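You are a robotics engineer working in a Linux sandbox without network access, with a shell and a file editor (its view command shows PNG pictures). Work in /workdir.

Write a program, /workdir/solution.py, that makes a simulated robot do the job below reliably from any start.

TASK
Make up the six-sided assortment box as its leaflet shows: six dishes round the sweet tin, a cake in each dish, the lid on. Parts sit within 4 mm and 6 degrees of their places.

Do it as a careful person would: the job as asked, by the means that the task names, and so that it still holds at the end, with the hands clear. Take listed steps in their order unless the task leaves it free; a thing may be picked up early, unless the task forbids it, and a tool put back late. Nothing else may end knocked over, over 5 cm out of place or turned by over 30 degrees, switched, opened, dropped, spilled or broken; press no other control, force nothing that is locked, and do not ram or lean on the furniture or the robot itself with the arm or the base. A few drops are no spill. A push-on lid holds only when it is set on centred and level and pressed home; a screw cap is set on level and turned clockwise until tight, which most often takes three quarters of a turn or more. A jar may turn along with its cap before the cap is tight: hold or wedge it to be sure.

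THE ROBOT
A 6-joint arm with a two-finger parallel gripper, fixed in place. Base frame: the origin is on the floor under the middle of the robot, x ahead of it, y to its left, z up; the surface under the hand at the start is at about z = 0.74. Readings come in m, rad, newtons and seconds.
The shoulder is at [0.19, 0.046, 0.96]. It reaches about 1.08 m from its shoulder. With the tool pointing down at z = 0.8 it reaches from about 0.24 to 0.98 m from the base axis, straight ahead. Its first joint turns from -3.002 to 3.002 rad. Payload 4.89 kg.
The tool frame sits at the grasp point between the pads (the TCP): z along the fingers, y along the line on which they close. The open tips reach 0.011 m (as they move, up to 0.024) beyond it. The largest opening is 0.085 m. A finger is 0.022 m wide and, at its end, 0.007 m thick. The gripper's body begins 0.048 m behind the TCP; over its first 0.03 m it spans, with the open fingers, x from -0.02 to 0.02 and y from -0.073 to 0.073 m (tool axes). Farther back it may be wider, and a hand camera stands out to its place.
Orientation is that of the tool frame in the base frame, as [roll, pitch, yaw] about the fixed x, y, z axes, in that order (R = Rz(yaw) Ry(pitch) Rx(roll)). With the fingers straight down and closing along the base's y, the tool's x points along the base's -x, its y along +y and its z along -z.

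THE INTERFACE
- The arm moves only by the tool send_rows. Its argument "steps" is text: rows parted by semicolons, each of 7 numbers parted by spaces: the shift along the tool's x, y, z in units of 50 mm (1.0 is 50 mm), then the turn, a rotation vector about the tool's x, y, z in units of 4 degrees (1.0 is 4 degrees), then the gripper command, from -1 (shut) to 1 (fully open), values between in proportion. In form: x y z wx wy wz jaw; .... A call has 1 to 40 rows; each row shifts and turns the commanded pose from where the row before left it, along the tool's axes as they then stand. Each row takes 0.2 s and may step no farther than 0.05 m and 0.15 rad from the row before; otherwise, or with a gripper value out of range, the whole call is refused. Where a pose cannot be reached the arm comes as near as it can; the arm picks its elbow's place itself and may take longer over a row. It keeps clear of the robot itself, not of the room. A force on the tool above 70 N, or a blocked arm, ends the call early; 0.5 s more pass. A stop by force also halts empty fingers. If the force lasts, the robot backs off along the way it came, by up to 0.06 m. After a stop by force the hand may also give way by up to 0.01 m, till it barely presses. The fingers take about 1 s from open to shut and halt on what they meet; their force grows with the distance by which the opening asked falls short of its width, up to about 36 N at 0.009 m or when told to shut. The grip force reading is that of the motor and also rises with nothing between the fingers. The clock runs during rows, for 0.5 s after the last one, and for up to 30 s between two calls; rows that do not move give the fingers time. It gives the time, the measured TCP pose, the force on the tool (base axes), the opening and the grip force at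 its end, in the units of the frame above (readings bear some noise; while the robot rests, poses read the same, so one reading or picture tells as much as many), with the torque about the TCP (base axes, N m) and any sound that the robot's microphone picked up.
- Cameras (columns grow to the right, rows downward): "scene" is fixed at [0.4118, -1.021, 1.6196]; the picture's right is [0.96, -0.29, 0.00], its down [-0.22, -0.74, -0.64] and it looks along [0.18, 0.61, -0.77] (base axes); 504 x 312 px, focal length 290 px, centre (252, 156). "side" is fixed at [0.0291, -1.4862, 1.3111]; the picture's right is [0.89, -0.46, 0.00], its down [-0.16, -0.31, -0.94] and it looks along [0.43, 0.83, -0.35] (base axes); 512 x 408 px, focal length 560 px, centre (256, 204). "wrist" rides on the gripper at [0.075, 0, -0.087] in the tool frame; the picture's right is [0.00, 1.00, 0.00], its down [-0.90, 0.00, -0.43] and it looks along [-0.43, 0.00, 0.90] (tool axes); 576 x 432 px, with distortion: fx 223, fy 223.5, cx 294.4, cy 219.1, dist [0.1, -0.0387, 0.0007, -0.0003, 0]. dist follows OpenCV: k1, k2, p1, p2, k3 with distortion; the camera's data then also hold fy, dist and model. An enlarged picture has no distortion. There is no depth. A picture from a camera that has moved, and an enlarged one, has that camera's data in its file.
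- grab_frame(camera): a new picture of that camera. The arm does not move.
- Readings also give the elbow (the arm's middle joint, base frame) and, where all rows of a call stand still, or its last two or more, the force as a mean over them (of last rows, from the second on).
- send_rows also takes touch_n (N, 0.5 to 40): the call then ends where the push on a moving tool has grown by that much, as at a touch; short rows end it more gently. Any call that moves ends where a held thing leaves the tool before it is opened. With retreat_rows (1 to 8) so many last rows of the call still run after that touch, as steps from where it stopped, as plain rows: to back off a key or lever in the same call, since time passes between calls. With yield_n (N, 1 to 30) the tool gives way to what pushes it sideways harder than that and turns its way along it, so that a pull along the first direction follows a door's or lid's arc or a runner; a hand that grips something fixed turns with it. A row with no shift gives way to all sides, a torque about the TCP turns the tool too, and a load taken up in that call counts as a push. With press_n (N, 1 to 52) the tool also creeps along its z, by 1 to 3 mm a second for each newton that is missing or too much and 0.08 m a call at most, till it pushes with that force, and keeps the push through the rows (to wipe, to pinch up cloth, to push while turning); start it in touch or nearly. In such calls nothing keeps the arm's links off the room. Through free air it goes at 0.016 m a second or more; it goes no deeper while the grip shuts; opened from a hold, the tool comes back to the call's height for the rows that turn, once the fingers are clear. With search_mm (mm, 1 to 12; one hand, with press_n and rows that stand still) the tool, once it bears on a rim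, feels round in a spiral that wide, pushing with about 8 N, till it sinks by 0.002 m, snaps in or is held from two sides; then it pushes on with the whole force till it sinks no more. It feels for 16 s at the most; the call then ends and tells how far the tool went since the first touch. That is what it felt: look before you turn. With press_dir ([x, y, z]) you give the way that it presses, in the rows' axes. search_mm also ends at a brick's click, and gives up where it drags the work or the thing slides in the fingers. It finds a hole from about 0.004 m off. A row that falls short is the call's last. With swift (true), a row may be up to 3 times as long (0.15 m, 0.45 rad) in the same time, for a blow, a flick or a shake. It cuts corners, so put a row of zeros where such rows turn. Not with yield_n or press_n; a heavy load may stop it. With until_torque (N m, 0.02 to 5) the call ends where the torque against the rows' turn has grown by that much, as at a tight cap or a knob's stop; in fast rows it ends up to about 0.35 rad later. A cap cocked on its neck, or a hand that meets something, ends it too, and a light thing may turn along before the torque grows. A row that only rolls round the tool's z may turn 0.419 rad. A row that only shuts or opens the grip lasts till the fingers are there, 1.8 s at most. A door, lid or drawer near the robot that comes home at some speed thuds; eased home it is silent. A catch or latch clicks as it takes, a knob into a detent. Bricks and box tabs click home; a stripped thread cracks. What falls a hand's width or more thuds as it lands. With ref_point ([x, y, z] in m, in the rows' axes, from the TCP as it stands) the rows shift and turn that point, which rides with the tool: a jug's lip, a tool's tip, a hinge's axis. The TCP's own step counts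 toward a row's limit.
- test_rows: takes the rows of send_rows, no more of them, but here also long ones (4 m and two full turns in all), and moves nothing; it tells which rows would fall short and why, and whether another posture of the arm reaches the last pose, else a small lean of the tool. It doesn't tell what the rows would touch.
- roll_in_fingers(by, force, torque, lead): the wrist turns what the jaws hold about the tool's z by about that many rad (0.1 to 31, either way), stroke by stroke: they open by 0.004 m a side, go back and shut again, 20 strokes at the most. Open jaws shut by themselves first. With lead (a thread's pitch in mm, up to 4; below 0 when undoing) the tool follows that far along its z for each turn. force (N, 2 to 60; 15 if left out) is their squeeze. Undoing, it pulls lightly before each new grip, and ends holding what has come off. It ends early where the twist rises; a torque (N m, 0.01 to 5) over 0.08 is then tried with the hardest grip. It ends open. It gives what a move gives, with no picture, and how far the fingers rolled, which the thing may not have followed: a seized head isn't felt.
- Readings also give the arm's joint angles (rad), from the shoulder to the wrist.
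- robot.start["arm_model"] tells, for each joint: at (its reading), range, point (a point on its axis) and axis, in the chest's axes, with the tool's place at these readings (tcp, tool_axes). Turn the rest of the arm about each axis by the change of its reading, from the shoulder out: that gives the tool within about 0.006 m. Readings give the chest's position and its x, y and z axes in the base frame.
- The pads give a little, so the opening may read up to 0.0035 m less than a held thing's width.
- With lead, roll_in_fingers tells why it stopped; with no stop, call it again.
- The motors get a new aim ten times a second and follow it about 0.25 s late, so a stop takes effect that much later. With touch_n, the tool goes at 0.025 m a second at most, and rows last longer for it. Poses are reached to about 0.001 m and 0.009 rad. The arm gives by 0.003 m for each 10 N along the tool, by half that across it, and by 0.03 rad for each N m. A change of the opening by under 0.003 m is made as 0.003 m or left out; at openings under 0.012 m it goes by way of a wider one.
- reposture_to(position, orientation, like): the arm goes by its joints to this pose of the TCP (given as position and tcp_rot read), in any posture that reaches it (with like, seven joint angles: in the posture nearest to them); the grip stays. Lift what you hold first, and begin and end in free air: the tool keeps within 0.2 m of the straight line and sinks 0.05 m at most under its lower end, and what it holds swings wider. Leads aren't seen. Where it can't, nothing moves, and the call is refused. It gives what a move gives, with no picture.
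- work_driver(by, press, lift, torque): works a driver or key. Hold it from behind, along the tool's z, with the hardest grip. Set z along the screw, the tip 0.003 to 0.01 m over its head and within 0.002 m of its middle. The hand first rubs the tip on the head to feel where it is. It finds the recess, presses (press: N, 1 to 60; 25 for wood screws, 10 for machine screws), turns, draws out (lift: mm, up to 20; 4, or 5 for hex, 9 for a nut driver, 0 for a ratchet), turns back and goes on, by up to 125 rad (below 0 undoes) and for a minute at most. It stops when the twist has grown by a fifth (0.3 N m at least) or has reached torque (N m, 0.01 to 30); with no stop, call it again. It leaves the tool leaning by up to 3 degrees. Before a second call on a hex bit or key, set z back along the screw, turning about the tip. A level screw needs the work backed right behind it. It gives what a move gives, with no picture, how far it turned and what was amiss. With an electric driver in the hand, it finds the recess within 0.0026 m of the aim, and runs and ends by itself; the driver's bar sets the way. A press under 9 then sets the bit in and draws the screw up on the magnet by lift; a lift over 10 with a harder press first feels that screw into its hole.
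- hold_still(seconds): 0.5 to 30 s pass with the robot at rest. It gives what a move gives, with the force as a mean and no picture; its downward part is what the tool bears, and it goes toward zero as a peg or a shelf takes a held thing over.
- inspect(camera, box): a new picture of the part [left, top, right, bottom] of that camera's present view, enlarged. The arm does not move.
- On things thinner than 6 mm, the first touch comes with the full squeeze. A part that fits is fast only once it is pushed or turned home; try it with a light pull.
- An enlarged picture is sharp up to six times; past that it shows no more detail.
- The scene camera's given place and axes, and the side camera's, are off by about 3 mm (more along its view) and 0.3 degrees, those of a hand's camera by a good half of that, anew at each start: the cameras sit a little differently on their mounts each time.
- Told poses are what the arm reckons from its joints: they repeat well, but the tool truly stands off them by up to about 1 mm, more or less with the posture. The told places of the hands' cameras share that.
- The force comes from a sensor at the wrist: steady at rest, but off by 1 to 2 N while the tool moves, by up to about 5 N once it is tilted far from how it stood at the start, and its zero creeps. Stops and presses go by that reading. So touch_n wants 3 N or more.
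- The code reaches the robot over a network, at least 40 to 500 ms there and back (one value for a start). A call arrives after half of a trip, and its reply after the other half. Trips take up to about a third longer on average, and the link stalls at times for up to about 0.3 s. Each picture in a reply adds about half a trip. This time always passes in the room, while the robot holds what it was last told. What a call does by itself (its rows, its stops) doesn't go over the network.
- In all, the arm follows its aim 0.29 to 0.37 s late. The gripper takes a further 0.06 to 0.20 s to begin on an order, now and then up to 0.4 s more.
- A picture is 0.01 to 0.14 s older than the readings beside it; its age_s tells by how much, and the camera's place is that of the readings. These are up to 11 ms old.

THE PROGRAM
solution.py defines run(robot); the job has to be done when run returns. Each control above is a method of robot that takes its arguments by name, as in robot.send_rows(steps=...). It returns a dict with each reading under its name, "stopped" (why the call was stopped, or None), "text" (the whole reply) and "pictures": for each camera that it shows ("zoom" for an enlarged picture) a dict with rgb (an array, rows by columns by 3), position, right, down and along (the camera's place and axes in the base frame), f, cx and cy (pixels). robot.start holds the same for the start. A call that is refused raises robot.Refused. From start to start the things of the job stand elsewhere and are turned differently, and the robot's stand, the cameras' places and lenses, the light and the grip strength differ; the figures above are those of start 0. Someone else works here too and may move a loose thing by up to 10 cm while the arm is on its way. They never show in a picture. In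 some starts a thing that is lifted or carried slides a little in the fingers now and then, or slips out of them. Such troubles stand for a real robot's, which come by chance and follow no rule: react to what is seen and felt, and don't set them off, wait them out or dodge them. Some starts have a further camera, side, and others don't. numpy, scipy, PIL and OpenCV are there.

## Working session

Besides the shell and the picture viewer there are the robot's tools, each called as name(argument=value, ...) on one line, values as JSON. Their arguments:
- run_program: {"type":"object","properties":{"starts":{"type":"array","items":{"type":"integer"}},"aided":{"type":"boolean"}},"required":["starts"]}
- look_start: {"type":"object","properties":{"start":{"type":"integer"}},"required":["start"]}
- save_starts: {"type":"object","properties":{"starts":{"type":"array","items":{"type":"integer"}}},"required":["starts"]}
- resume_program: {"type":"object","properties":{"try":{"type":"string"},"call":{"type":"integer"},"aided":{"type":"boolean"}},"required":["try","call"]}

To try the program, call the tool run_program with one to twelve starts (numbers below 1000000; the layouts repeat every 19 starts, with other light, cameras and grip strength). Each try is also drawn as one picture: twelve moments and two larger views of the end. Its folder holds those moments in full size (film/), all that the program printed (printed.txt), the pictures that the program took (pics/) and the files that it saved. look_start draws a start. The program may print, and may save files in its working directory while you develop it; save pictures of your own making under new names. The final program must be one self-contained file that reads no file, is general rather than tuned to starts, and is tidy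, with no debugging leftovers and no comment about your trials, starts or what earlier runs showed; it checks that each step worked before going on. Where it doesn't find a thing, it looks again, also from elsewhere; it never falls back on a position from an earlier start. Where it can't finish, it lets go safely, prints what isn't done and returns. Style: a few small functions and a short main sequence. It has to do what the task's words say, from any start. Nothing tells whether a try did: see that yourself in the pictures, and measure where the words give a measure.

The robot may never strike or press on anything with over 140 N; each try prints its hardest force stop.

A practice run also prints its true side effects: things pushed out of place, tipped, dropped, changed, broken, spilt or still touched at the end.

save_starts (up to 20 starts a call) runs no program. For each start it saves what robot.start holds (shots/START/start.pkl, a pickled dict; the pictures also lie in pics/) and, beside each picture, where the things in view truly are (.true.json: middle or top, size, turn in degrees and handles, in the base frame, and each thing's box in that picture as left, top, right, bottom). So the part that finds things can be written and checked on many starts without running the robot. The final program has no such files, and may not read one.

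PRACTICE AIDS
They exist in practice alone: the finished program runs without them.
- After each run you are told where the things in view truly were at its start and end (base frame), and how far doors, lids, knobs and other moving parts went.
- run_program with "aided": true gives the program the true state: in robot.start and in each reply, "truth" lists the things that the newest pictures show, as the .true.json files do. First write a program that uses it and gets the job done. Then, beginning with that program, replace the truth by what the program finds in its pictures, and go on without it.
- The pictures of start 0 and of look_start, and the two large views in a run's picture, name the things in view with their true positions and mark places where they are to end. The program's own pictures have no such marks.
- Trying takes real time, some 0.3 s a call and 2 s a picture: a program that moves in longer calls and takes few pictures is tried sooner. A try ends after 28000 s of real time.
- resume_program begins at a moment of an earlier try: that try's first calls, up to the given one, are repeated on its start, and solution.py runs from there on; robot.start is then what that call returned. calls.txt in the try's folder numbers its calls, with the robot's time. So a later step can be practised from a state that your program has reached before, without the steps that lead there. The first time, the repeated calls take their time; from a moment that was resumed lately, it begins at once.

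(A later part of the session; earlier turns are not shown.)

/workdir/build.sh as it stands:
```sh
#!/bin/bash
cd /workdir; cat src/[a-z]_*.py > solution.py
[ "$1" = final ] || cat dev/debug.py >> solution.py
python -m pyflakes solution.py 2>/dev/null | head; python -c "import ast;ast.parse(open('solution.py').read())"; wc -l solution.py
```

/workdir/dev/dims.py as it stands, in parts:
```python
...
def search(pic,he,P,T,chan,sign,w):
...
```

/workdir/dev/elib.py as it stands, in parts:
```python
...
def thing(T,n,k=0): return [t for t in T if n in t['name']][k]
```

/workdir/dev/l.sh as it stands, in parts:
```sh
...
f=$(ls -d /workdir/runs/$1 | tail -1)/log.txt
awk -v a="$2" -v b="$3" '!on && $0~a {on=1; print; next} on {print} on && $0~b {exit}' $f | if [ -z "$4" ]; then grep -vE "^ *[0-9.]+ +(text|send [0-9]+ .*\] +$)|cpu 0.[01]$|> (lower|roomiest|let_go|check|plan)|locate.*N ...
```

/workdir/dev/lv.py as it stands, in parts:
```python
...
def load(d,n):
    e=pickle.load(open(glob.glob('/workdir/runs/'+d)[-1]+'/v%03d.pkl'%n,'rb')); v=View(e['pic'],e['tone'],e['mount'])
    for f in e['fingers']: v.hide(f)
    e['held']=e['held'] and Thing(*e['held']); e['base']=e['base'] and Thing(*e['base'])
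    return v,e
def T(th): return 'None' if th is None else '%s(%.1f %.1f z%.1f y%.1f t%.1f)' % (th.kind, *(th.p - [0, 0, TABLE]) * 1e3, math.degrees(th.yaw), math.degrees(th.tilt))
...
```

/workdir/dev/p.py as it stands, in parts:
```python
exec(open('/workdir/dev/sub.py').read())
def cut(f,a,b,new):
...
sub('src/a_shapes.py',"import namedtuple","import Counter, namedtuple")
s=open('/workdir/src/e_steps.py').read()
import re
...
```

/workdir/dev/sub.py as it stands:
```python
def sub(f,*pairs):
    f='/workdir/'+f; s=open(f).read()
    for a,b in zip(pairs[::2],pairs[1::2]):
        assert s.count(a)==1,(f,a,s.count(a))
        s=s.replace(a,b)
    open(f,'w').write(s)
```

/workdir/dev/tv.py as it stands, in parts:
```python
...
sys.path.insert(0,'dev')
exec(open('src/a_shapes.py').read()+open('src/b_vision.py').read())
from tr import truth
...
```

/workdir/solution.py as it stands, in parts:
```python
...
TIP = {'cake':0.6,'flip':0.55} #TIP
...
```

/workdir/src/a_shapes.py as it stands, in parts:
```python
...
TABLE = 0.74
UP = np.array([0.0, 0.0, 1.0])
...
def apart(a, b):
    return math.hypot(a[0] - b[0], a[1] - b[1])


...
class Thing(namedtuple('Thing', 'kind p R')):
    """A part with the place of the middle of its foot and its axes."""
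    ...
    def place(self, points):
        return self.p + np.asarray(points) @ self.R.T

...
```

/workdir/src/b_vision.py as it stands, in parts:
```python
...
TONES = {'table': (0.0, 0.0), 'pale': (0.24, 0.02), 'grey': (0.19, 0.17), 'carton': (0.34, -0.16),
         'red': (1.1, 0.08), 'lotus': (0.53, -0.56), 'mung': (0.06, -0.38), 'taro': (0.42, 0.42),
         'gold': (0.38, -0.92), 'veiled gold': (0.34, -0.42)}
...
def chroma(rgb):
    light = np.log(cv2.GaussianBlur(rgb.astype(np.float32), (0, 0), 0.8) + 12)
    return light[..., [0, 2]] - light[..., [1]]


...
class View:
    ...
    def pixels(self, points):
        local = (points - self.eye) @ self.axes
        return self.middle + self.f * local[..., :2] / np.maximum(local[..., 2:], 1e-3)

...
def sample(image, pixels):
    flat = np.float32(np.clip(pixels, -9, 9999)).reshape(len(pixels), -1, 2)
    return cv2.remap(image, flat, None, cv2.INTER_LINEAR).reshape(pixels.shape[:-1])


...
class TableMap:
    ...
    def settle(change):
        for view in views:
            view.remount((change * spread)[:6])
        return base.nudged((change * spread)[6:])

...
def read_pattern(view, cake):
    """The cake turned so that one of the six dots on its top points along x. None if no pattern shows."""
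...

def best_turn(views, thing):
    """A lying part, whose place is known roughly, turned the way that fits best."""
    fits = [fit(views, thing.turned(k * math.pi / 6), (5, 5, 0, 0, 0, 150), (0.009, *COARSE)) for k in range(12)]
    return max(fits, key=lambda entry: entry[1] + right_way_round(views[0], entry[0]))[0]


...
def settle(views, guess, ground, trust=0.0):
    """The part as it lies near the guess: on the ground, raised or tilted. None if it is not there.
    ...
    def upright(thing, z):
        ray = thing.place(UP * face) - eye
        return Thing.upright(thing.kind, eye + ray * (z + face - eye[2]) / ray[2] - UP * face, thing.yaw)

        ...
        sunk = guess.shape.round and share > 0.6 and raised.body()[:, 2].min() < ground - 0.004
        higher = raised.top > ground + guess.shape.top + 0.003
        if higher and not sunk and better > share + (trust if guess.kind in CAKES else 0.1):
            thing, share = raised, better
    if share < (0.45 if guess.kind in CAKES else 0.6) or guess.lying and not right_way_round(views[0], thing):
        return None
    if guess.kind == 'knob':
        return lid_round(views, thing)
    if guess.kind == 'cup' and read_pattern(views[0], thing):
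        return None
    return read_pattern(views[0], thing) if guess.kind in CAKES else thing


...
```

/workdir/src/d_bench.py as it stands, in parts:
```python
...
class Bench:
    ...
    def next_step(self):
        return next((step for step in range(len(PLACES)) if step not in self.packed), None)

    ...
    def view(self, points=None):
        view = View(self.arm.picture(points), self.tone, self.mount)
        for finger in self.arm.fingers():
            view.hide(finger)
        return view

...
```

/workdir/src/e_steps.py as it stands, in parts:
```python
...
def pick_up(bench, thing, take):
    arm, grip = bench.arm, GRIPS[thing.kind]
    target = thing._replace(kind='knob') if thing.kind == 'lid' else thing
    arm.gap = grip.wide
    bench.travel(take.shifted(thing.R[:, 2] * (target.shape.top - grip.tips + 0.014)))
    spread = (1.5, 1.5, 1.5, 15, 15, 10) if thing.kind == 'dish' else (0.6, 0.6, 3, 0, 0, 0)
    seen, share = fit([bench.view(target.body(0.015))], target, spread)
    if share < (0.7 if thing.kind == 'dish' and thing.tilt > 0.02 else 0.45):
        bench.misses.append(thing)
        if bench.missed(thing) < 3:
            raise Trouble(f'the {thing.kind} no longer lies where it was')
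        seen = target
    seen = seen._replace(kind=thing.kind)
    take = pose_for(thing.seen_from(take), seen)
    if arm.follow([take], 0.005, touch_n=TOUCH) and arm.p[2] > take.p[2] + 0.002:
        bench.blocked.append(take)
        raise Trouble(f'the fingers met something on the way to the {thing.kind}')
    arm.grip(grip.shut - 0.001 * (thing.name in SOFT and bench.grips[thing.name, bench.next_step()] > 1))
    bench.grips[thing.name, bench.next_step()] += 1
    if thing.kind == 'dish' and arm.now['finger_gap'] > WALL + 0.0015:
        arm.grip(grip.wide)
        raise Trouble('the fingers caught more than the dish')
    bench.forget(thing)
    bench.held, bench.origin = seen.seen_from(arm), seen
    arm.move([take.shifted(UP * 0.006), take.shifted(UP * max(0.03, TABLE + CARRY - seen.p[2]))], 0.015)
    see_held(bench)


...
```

```bash
cd /workdir && awk '/> pick_up (lying |cornered )?(mung|cup)/{on=1; print; next} /> pick_up/{on=0} on&&/ send /{ match($0,/F[0-9.]+/); f=substr($0,RSTART+1,RLENGTH-1)+0; if(f>3 || /STOP/) print}' runs/039_start23/log.txt | sed 's/  */ /g; s/err \[[^]]*\] \[[^]]*\]//; s/the commanded pose.*//; s/{.touch_n.: 4.0}/T/' | cut -c1-200; echo; grep -B3 "STOP.*left the tool" runs/039_start43/log.txt | grep " send" | sed 's/  */ /g; s/err \[[^]]*\] \[[^]]*\]//; s/the commanded pose.*//' | cut -c1-150
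```

```text
 821.5 > pick_up mung(544.2 34.1 z0.0 y20.0 t0.0) [538 41 z43.9 h-0.79 l0.60 r0.00]
 915.5 > pick_up lying mung(548.9 26.6 z0.0 y-49.5 t0.0) [544 32 z36.8 h2.28 l-0.48 r0.00]
 925.8 send 1 [544 32 z36.8 h2.28 l-0.48 r0.00] gap 40/40.8 F0.1  f [-2. 0.9 0.4] STOP stopped in row 1: the held thing left the tool; 
 956.0 > pick_up cup(623.3 33.1 z0.0 y0.0 t0.0) [623 33 z29.6 h1.83 l-0.00 r0.00]
 968.0 send 5 [624 33 z74.6 h1.83 l0.00 r0.00] gap 40/40.1 F0.4  f [-0.8 0.3 -0.4] STOP stopped in row 5: the held thing left the tool; 
1038.3 > pick_up cup(622.9 33.4 z0.0 y0.0 t0.0) [629 27 z32.9 h2.36 l0.60 r0.00]
1134.1 > pick_up cup(533.2 -120.4 z0.0 y0.0 t0.0) [527 -110 z32.2 h2.09 l-0.84 r0.00]
1146.4 send 1 [527 -110 z33.4 h2.09 l-0.84 r0.00] gap 39/39.4 F2.0  f [-2.4 0.6 1.4] STOP stopped in row 1: the held thing left the tool; 
1222.0 > pick_up lying mung(531.3 34.0 z0.0 y-51.4 t0.0) [538 25 z36.7 h2.24 l0.72 r0.00]
1241.7 send 1 [538 26 z38.0 h2.24 l0.72 r0.00] gap 39/32.3 F13.2  f [0.3 0.3 1.3] STOP stopped in row 1: the held thing left the tool; 
1273.5 > pick_up mung(541.3 -57.7 z0.0 y42.0 t0.0) [541 -58 z40.6 h2.09 l-0.00 r0.00]
1282.7 send 1 [542 -58 z39.6 h2.09 l0.00 r-0.00] gap 39/43.5 F1.5  f [-0.9 0.7 1.2] STOP stopped in row 1: the held thing left the tool; 
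1576.4 > pick_up cup(534.3 -298.1 z0.0 y0.0 t0.0) [535 -302 z31.7 h1.83 l0.24 r0.00]
1832.5 > pick_up mung(591.0 -377.0 z4.3 y0.0 t0.0) [583 -385 z48.0 h0.79 l0.72 r0.00]
1844.6 send 1 [584 -385 z46.7 h0.79 l0.72 r0.00] gap 39/39.1 F2.0  f [-0.3 -0.7 0.7] STOP stopped in row 1: the held thing left the tool; 
1910.5 > pick_up lying mung(589.7 -372.0 z0.0 y62.9 t0.0) [585 -382 z36.7 h1.10 l0.72 r0.00]
2049.9 > pick_up lying mung(590.5 -371.2 z0.0 y67.0 t0.0) [586 -381 z36.7 h1.17 l0.72 r0.00]
2191.9 > pick_up lying mung(589.6 -372.5 z2.5 y67.2 t1.9) [586 -381 z39.6 h1.17 l0.69 r-0.00]
2224.1 send 12 [539 -428 z34.7 h1.18 l-0.58 r0.00] gap 40/40.5 F1.5  f [-1. 1.1 1.3] T STOP stopped in row 12: the held thing left the tool; 
2245.6 > pick_up cup(533.6 -439.2 z0.0 y0.0 t0.0) [534 -439 z29.6 h1.31 l-0.00 r0.00]
2255.1 send 1 [534 -440 z30.7 h1.31 l0.00 r0.00] gap 40/43.9 F0.1  f [-0.6 1. 0.7] STOP stopped in row 1: the held thing left the tool; 
2404.6 > pick_up cup(847.2 -128.2 z8.0 y0.0 t0.0) [847 -128 z48.6 h1.83 l-0.00 r0.00]
2487.5 > pick_up cup(799.4 -244.0 z0.0 y0.0 t0.0) [804 -252 z32.9 h2.09 l0.60 r0.00]
2498.6 send 1 [805 -252 z33.3 h2.09 l0.60 r0.00] gap 39/40.1 F0.0  f [0.5 0.2 1.2] STOP stopped in row 1: the held thing left the tool; 
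2510.2 send 11 [725 -275 z38.4 h2.09 l-0.70 r0.00] gap 39/40.1 F0.3  f [-2.1 0.2 0.5] T STOP stopped in row 10: the force on the tool changed by as much as was asked; 
2574.5 > pick_up cup(743.7 -308.3 z0.0 y0.0 t0.0) [739 -300 z32.9 h2.09 l-0.60 r0.00]
2596.5 send 11 [740 -256 z39.1 h2.09 l0.70 r0.00] gap 39/39.4 F1.2  f [0.6 0.3 0.2] T STOP stopped in row 10: the force on the tool changed by as much as was asked; 
2663.7 > pick_up cup(721.6 -215.2 z0.0 y0.0 t0.0) [716 -206 z32.7 h2.09 l-0.72 r0.00]
2786.9 > pick_up lying mung(756.0 -313.0 z0.0 y116.5 t0.0) [751 -303 z36.7 h2.03 l-0.72 r0.00]
2808.2 send 1 [751 -303 z36.3 h2.03 l-0.72 r0.00] gap 39/40.1 F0.0  f [-1.8 0.3 1.4] STOP stopped in row 1: the held thing left the tool; 
2878.5 > pick_up lying mung(756.3 -313.3 z0.0 y116.8 t0.0) [751 -302 z36.2 h2.04 l-0.84 r0.00]
3018.6 > pick_up lying mung(757.6 -312.1 z0.0 y114.5 t0.0) [753 -302 z36.7 h2.00 l-0.72 r0.00]
3069.6 > pick_up mung(738.9 -236.1 z0.0 y53.0 t0.0) [739 -236 z40.6 h1.57 l-0.00 r0.00]
3079.5 send 1 [739 -236 z40.2 h1.57 l0.00 r0.00] gap 39/39.1 F0.6  f [-0.3 0. 1.1] STOP stopped in row 1: the held thing left the tool; 

 270.0 send 7 [435 281 z30.6 h-1.56 l-0.00 r0.12] gap 26/26.3 F0.1  f [-0.9 0.3 0.3] {'touch_n': 4.0} 
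 271.8 send 1 [435 281 z30.6 h-1.56 l-0.00 r0.12] gap 0/2.8 F38.5  f [-0.4 0.3 1.2] 
 273.1 send 1 [435 281 z30.6 h-1.56 l-0.00 r0.12] gap 0/2.8 F38.9  f [-0.7 0.3 1.2] 
 275.2 send 5 [435 281 z75.8 h-1.56 l-0.00 r0.12] gap 0/0.0 F35.0  f [0. 0.6 0.8] STOP stopped in row 5: the held thing left the tool; 
 588.0 send 1 [489 -8 z43.9 h1.05 l0.72 r0.00] gap 39/39.2 F1.6  f [0. 1.1 0.8] 
 589.2 send 1 [489 -8 z43.9 h1.05 l0.72 r0.00] gap 39/39.2 F1.5  f [0.1 1. 1.2] 
 591.3 send 5 [489 -8 z88.7 h1.05 l0.72 r0.00] gap 39/39.2 F1.5  f [ 0.2 0.3 -1. ] 
 595.4 send 14 [508 21 z72.8 h0.99 l-0.63 r-0.00] gap 39/38.9 F0.0  f [-1.6 -0.8 2. ] STOP stopped in row 14: the held thing left the tool; 
 662.9 send 7 [496 -76 z39.7 h1.31 l-0.00 r0.00] gap 60/60.5 F0.0  f [-0.8 -0.1 1.1] {'touch_n': 4.0} 
 664.8 send 1 [496 -76 z39.7 h1.31 l-0.00 r0.00] gap 40/40.9 F1.5  f [-1. -0.3 1.9] 
 666.2 send 1 [496 -76 z39.7 h1.31 l-0.00 r0.00] gap 40/42.0 F6.5  f [-0.8 0.2 2.4] STOP stopped in row 1: the held thing left the tool; 
 710.1 send 1 [506 -174 z42.2 h2.09 l0.24 r0.00] gap 39/40.0 F2.3  f [-0.6 0.3 2. ] 
 711.3 send 1 [506 -174 z42.2 h2.09 l0.24 r0.00] gap 39/40.0 F1.3  f [-0.6 0.1 1.9] 
 713.4 send 5 [506 -174 z87.7 h2.09 l0.24 r0.00] gap 39/40.0 F1.6  f [-0.9 0.2 -0.8] 
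 718.5 send 14 [492 -150 z66.7 h2.10 l-1.10 r-0.00] gap 39/38.9 F0.1  f [-1.1 -0.6 2.7] STOP stopped in row 14: the held thing left the tool; 
 791.4 send 7 [678 93 z48.9 h2.62 l0.00 r0.00] gap 60/60.5 F0.0  f [-1.2 0. 0.5] {'touch_n': 4.0} 
 793.1 send 1 [678 93 z48.9 h2.62 l0.00 r0.00] gap 39/40.0 F1.6  f [-1.1 -0.1 1. ] 
 794.3 send 1 [678 93 z48.9 h2.62 l0.00 r0.00] gap 39/40.0 F2.0  f [-0.8 -0.2 1.3] 
 796.4 send 5 [678 93 z85.6 h2.62 l0.00 r0.00] gap 39/48.4 F0.1  f [-1. 0.2 0.4] STOP stopped in row 5: the held thing left the tool; 
 829.6 send 1 [593 -221 z48.3 h0.26 l-0.72 r0.00] gap 39/39.5 F1.5  f [-0.9 -0.2 2.1] 
 830.8 send 1 [593 -221 z48.3 h0.26 l-0.72 r0.00] gap 39/39.5 F1.3  f [-0.8 -0.1 2.4] 
 832.9 send 5 [593 -221 z88.7 h0.26 l-0.72 r0.00] gap 39/39.5 F1.4  f [-1.6 -0.7 -1. ] 
 837.0 send 14 [560 -229 z78.2 h0.22 l0.63 r-0.00] gap 39/39.2 F0.0  f [-0.5 0.9 0.2] STOP stopped in row 13: the held thing left the tool; 
 878.0 send 2 [717 29 z76.9 h0.63 l-0.00 r0.00] gap 40/40.3 F1.1  f [-0.9 0.4 0.6] 
 879.6 send 11 [717 29 z48.9 h0.63 l-0.00 r0.00] gap 40/40.3 F0.2  f [-0.7 -0.2 -0.2] {'touch_n': 4.0} STOP stopped in row 5: the held thing left the 
 916.0 send 7 [504 -258 z40.7 h0.79 l0.00 r0.00] gap 60/60.5 F0.1  f [-1.2 -0.4 0.8] {'touch_n': 4.0} 
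 918.3 send 1 [504 -258 z40.7 h0.79 l0.00 r0.00] gap 40/43.7 F0.0  f [-1.3 -0.2 0.2] 
 919.2 send 1 [504 -258 z40.7 h0.79 l0.00 r0.00] gap 40/41.2 F1.3  f [-1.4 -0.1 0.2] STOP stopped in row 1: the held thing left the tool; 
```

```bash
cd /workdir; cat dev/creep.py; grep -hE "fit#.* pick_up lying" runs/03[3-9]*/log.txt | awk '{for(i=1;i<=NF;i++) if($i~/^q[01]/) print substr($i,2)}' | sort -n | tr '\n' ' '; cat > dev/tr.py <<'E'
import re,glob,sys,collections,numpy as np
st=collections.defaultdict(list)
for f in sorted(glob.glob(f'/workdir/runs/{sys.argv[1]}/log.txt')):
    cur=None
    for l in open(f):
        m=re.search(r'> pick_up ([a-z ]+)\(',l)
        if m: cur=[m[1],[]] if m[1].split()[-1] in ('lotus','mung','taro','cup') else None; continue
        m=re.search(r'send (\d+) \[.* l(\S+) r\S+\] gap (\d+)/(\S+) F(\S+)',l)
        if cur and m and int(m[3])<46:
            if m[1]=='1': cur[1].append((int(m[3]),float(m[4]),float(m[5]),'STOP' in l,abs(float(m[2]))))
            elif cur[1]:
                a=cur[1]; k='lying' if ' ' in cur[0] else 'cup' if cur[0]=='cup' else 'up'
                st[k,a[-1][0],'lean' if a[0][4]>0.3 else 'straight', 'two' if a[0][0]!=a[-1][0] else 'one'].append((max(x[2] for x in a),min(x[1] for x in a)-a[-1][0],any(x[3] for x in a))); cur=None
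for k in sorted(st):
    a=np.array(st[k]); print(k,len(a),'stops',int(a[:,2].sum()),'F top',np.sort(a[:,0])[::-1][:6],'under',np.sort(a[:,1])[:3].round(1))
E
echo; python dev/tr.py '03[3-9]*'
```

```text
Cake grip: asked 41 mm (F~1 N) holds fine and has only tiny flicker, no dents (32 cycles); force reading then useless for presence -> use picture.
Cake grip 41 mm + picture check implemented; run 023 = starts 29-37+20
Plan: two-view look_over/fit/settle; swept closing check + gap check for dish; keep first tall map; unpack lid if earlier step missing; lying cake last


def run(robot):
    import json
    out = open('creep.jsonl', 'w')
    bench = Bench(robot); arm = bench.arm
    bench.find_base(); bench.survey()
    def truth(kind, p):
        tr = arm.now['truth']; tr = tr['things'] if isinstance(tr, dict) else tr
        c = [t for t in tr if kind in t['name']]
        return min(c, key=lambda t: apart(t['centre'], p)) if c else dict(centre=[0, 0, 0], size=[0, 0, 0], tilt=0)
    for n, cake in enumerate([t for t in bench.loose if t.kind in CAKES]):
        try:
            cake = bench.examine(cake)
            way = cake and not cake.lying and cake.tilt < 0.05 and plan(bench, cake, [cake])
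            if not way: continue
            take = way[0]; arm.gap = 0.06
            bench.travel(take.shifted(UP * 0.03)); bench.view(cake.body(0.03)); arm.send([arm.pose])
            for gap in (41, 41, 40, 40, 39, 39, 38):
                t = truth(cake.kind, take.p)
                if t['tilt'] > 8 or apart(t['centre'], cake.p) > 0.02: break
                at = take.shifted(np.array(t['centre']) - cake.p - UP * 0.015)
                arm.follow([at], 0.005, touch_n=TOUCH)
                rec = dict(n=n, kind=cake.kind, gap=gap, size0=t['size'], tr=[])
                def note():
                    u = truth(cake.kind, take.p)
                    rec['tr'].append([round(arm.now['t'], 1), round(arm.now['finger_gap'] * 1e3, 1), arm.now['finger_force'], round((arm.p[2] - at.p[2] - u['centre'][2] + t['centre'][2]) * 1e3, 1), u['tilt'], bool(arm.now['stopped']), [round(x * 1e3) for x in u['size']]])
                arm.grip(gap / 1e3); note()
                arm.follow([at.shifted(UP * 0.006), at.shifted(UP * 0.02)], 0.015); note()
                for k in range(5):
                    arm.follow([at.shifted(UP * 0.02 + bearing(k * 2.0) * 0.008)], 0.004); note()
                arm.follow([at], 0.003, touch_n=TOUCH)
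                arm.grip(0.06); arm.follow([at.shifted(UP * 0.02)], 0.01); note()
                print(json.dumps(rec), file=out, flush=True)
            arm.follow([arm.pose.shifted(UP * 0.04).within_reach()], 0.02)
        except Trouble as e:
            print(e)
0.31 0.31 0.31 0.33 0.38 0.38 0.44 0.44 0.44 0.44 0.44 0.44 0.44 0.50 0.50 0.50 0.50 0.56 0.56 0.56 0.62 0.62 0.62 0.62 0.62 0.62 0.69 0.69 0.69 0.69 0.69 0.69 0.75 0.75 0.75 0.75 0.75 0.75 0.76 0.78 0.78 0.81 0.81 0.83 0.85 0.88 0.88 0.88 0.88 0.88 0.88 0.91 0.91 0.92 0.94 0.94 0.94 0.94 0.94 0.94 1.00 1.00 1.00 1.00 1.00 1.00 1.00 1.00 1.00 1.00 1.00 1.00 1.00 
('cup', 39, 'lean', 'one') 30 stops 10 F top [15.6  5.7  2.9  2.7  2.5  2.5] under [-3.  -1.3 -1. ]
('cup', 39, 'straight', 'one') 6 stops 5 F top [15.8 14.6  6.5  3.1  1.1  1.1] under [-5.9 -5.3  0.1]
('cup', 40, 'lean', 'one') 23 stops 4 F top [4.8 3.6 2.  1.9 1.6 1.5] under [-0.9  0.   0. ]
('cup', 40, 'straight', 'one') 22 stops 10 F top [3.9 3.1 2.5 2.4 2.2 1.9] under [-0.9 -0.9  0. ]
('lying', 28, 'straight', 'one') 1 stops 1 F top [1.] under [0.8]
('lying', 29, 'straight', 'one') 4 stops 4 F top [1.4 0.6 0.4 0. ] under [0.1 0.2 0.6]
('lying', 39, 'lean', 'one') 11 stops 6 F top [13.2  4.9  2.5  1.6  1.6  1.5] under [-6.7 -1.3 -0.2]
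('lying', 39, 'straight', 'one') 1 stops 0 F top [3.] under [0.2]
('lying', 40, 'lean', 'one') 40 stops 12 F top [2.6 2.5 2.4 2.2 2.1 2.1] under [-0.9 -0.3 -0.3]
('lying', 40, 'straight', 'one') 3 stops 1 F top [2.7 1.7 0.6] under [-0.3  0.   0.5]
('lying', 41, 'lean', 'one') 2 stops 0 F top [1.  0.9] under [0.3 0.3]
('lying', 41, 'straight', 'one') 2 stops 2 F top [1.3 0.7] under [0.2 0.3]
('up', 39, 'lean', 'one') 37 stops 14 F top [6.  4.6 4.  3.5 2.8 2.7] under [-2.6 -1.9 -0.7]
('up', 39, 'straight', 'one') 55 stops 17 F top [24.6 22.2 22.1  5.7  5.3  4.7] under [-4.3 -3.6 -3.3]
('up', 40, 'lean', 'one') 12 stops 6 F top [2.5 2.4 1.7 1.7 1.5 1.4] under [-0.4 -0.4  0. ]
('up', 40, 'straight', 'one') 61 stops 20 F top [6.5 5.7 3.6 3.3 2.9 2.4] under [-1.2 -0.4 -0.4]
('up', 41, 'straight', 'one') 85 stops 43 F top [18.  16.7  7.1  4.5  3.6  2.9] under [-3.6 -2.2 -1.6]
```

```bash
cd /workdir && python - <<'E'
exec(open('dev/sub.py').read())
sub('src/b_vision.py',"""    if guess.kind == 'cup' and read_pattern(views[0], thing):
        return None
""","""    if guess.kind == 'cup' and (thing.tilt > 0.65 or redder_than_gold(views[0], thing)):
        return None
""",
'''def best_turn(views, thing):''','''def redder_than_gold(view, thing):
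    top = thing.place(0.6 * thing.shape.outline + UP * thing.shape.face)
    return sample(view.chroma[..., 0], view.pixels(top)).mean() > (TONES['gold'][0] + TONES['lotus'][0]) / 2


def best_turn(views, thing):''')
sub('src/e_steps.py',"bench.next_step()] > 1))","bench.next_step()] > 2))",
"thing.tilt > 0.02 else 0.45):","thing.tilt > 0.02 else 0.25 if thing.lying else 0.45):")
E
cat > dev/t.py <<'E'
exec(open('/workdir/dev/lv.py').read())
import re,collections
c=collections.Counter()
for r in (23,29,33,40):
    for l in open(f'runs/039_start{r}/log.txt'):
        m=re.search(r'settle#(\d+) settled cup\((\S+) (\S+) z(\S+) ',l)
        if not m: continue
        n=int(m[1]); (v,e),(w,_)=load(f'039_start{r}',n),load(f'039_start{r}',n+1)
        g=Thing.upright('cup',[float(m[2])/1e3,float(m[3])/1e3,TABLE+float(m[4])/1e3])
        tr=e['truth']; tr=tr['things'] if isinstance(tr,dict) else tr
        near=[t for t in tr if t['name'].endswith('cake') and apart(t['centre'],g.p)<0.02]
        state='none' if not near else 'flipped' if near[0]['tilt']>135 else 'lying' if near[0]['tilt']>45 else 'upright'
        if state in('none','upright') and c[state,False]>25: continue
        th=settle([v,w],g,g.p[2]); c[state,th is not None]+=1
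        if (state=='flipped')!=(th is not None): print(r,n,state,T(g),T(th),near and near[0]['tilt'])
print(c)
E
python dev/t.py
```

```text
23 489 flipped cup(728.5 -201.9 z8.0 y0.0 t0.0) None 180
29 337 flipped cup(671.1 32.4 z8.0 y0.0 t0.0) None 145
29 351 flipped cup(691.8 26.3 z8.0 y0.0 t0.0) None 145
29 351 flipped cup(674.8 36.3 z8.0 y0.0 t0.0) None 145
33 219 upright cup(803.2 17.0 z8.0 y0.0 t0.0) cup(793.5 25.8 z11.9 y-1.5 t13.8) 0
33 236 upright cup(824.3 -47.9 z0.0 y0.0 t0.0) cup(839.8 -30.5 z2.6 y0.4 t26.7) 0
40 379 lying cup(340.0 -392.1 z0.0 y0.0 t0.0) cup(343.4 -394.0 z9.8 y0.7 t18.5) 91
Counter({('flipped', True): 68, ('lying', False): 51, ('upright', False): 26, ('none', False): 26, ('flipped', False): 4, ('upright', True): 2, ('lying', True): 1})
```

```bash
cd /workdir && python - <<'E'
exec(open('dev/sub.py').read())
sub('src/b_vision.py',"""    if guess.kind == 'cup' and (thing.tilt > 0.65 or redder_than_gold(views[0], thing)):
        return None
""","""    if guess.kind == 'cup':
        return thing if thing.tilt < 0.65 and plain_gold(views[0], thing) else None
""",
'''def redder_than_gold(view, thing):
    top = thing.place(0.6 * thing.shape.outline + UP * thing.shape.face)
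    return sample(view.chroma[..., 0], view.pixels(top)).mean() > (TONES['gold'][0] + TONES['lotus'][0]) / 2
''','''def plain_gold(view, thing):
    """Whether a part's top is neither as red as a lotus cake nor patterned."""
    top = thing.place(0.6 * thing.shape.outline + UP * thing.shape.face)
    redness = sample(view.chroma[..., 0], view.pixels(top)).mean()
    return redness < (TONES['gold'][0] + TONES['lotus'][0]) / 2 and not read_pattern(view, thing)
''')
E
python dev/t.py | tail -3; ./build.sh final; awk 'length>120' solution.py; cp solution.py dev/final_040.py; rm -rf dev/bak4; cp -r src dev/bak4; grep -nE "open\(|truth|pickle|imwrite" solution.py
```

```text
33 396 flipped cup(428.0 -413.4 z0.0 y0.0 t0.0) None 180
40 379 lying cup(340.0 -392.1 z0.0 y0.0 t0.0) cup(343.4 -394.0 z9.8 y0.7 t18.5) 91
Counter({('flipped', True): 67, ('lying', False): 51, ('upright', False): 26, ('none', False): 26, ('flipped', False): 5, ('upright', True): 1, ('lying', True): 1})
1397 solution.py
```

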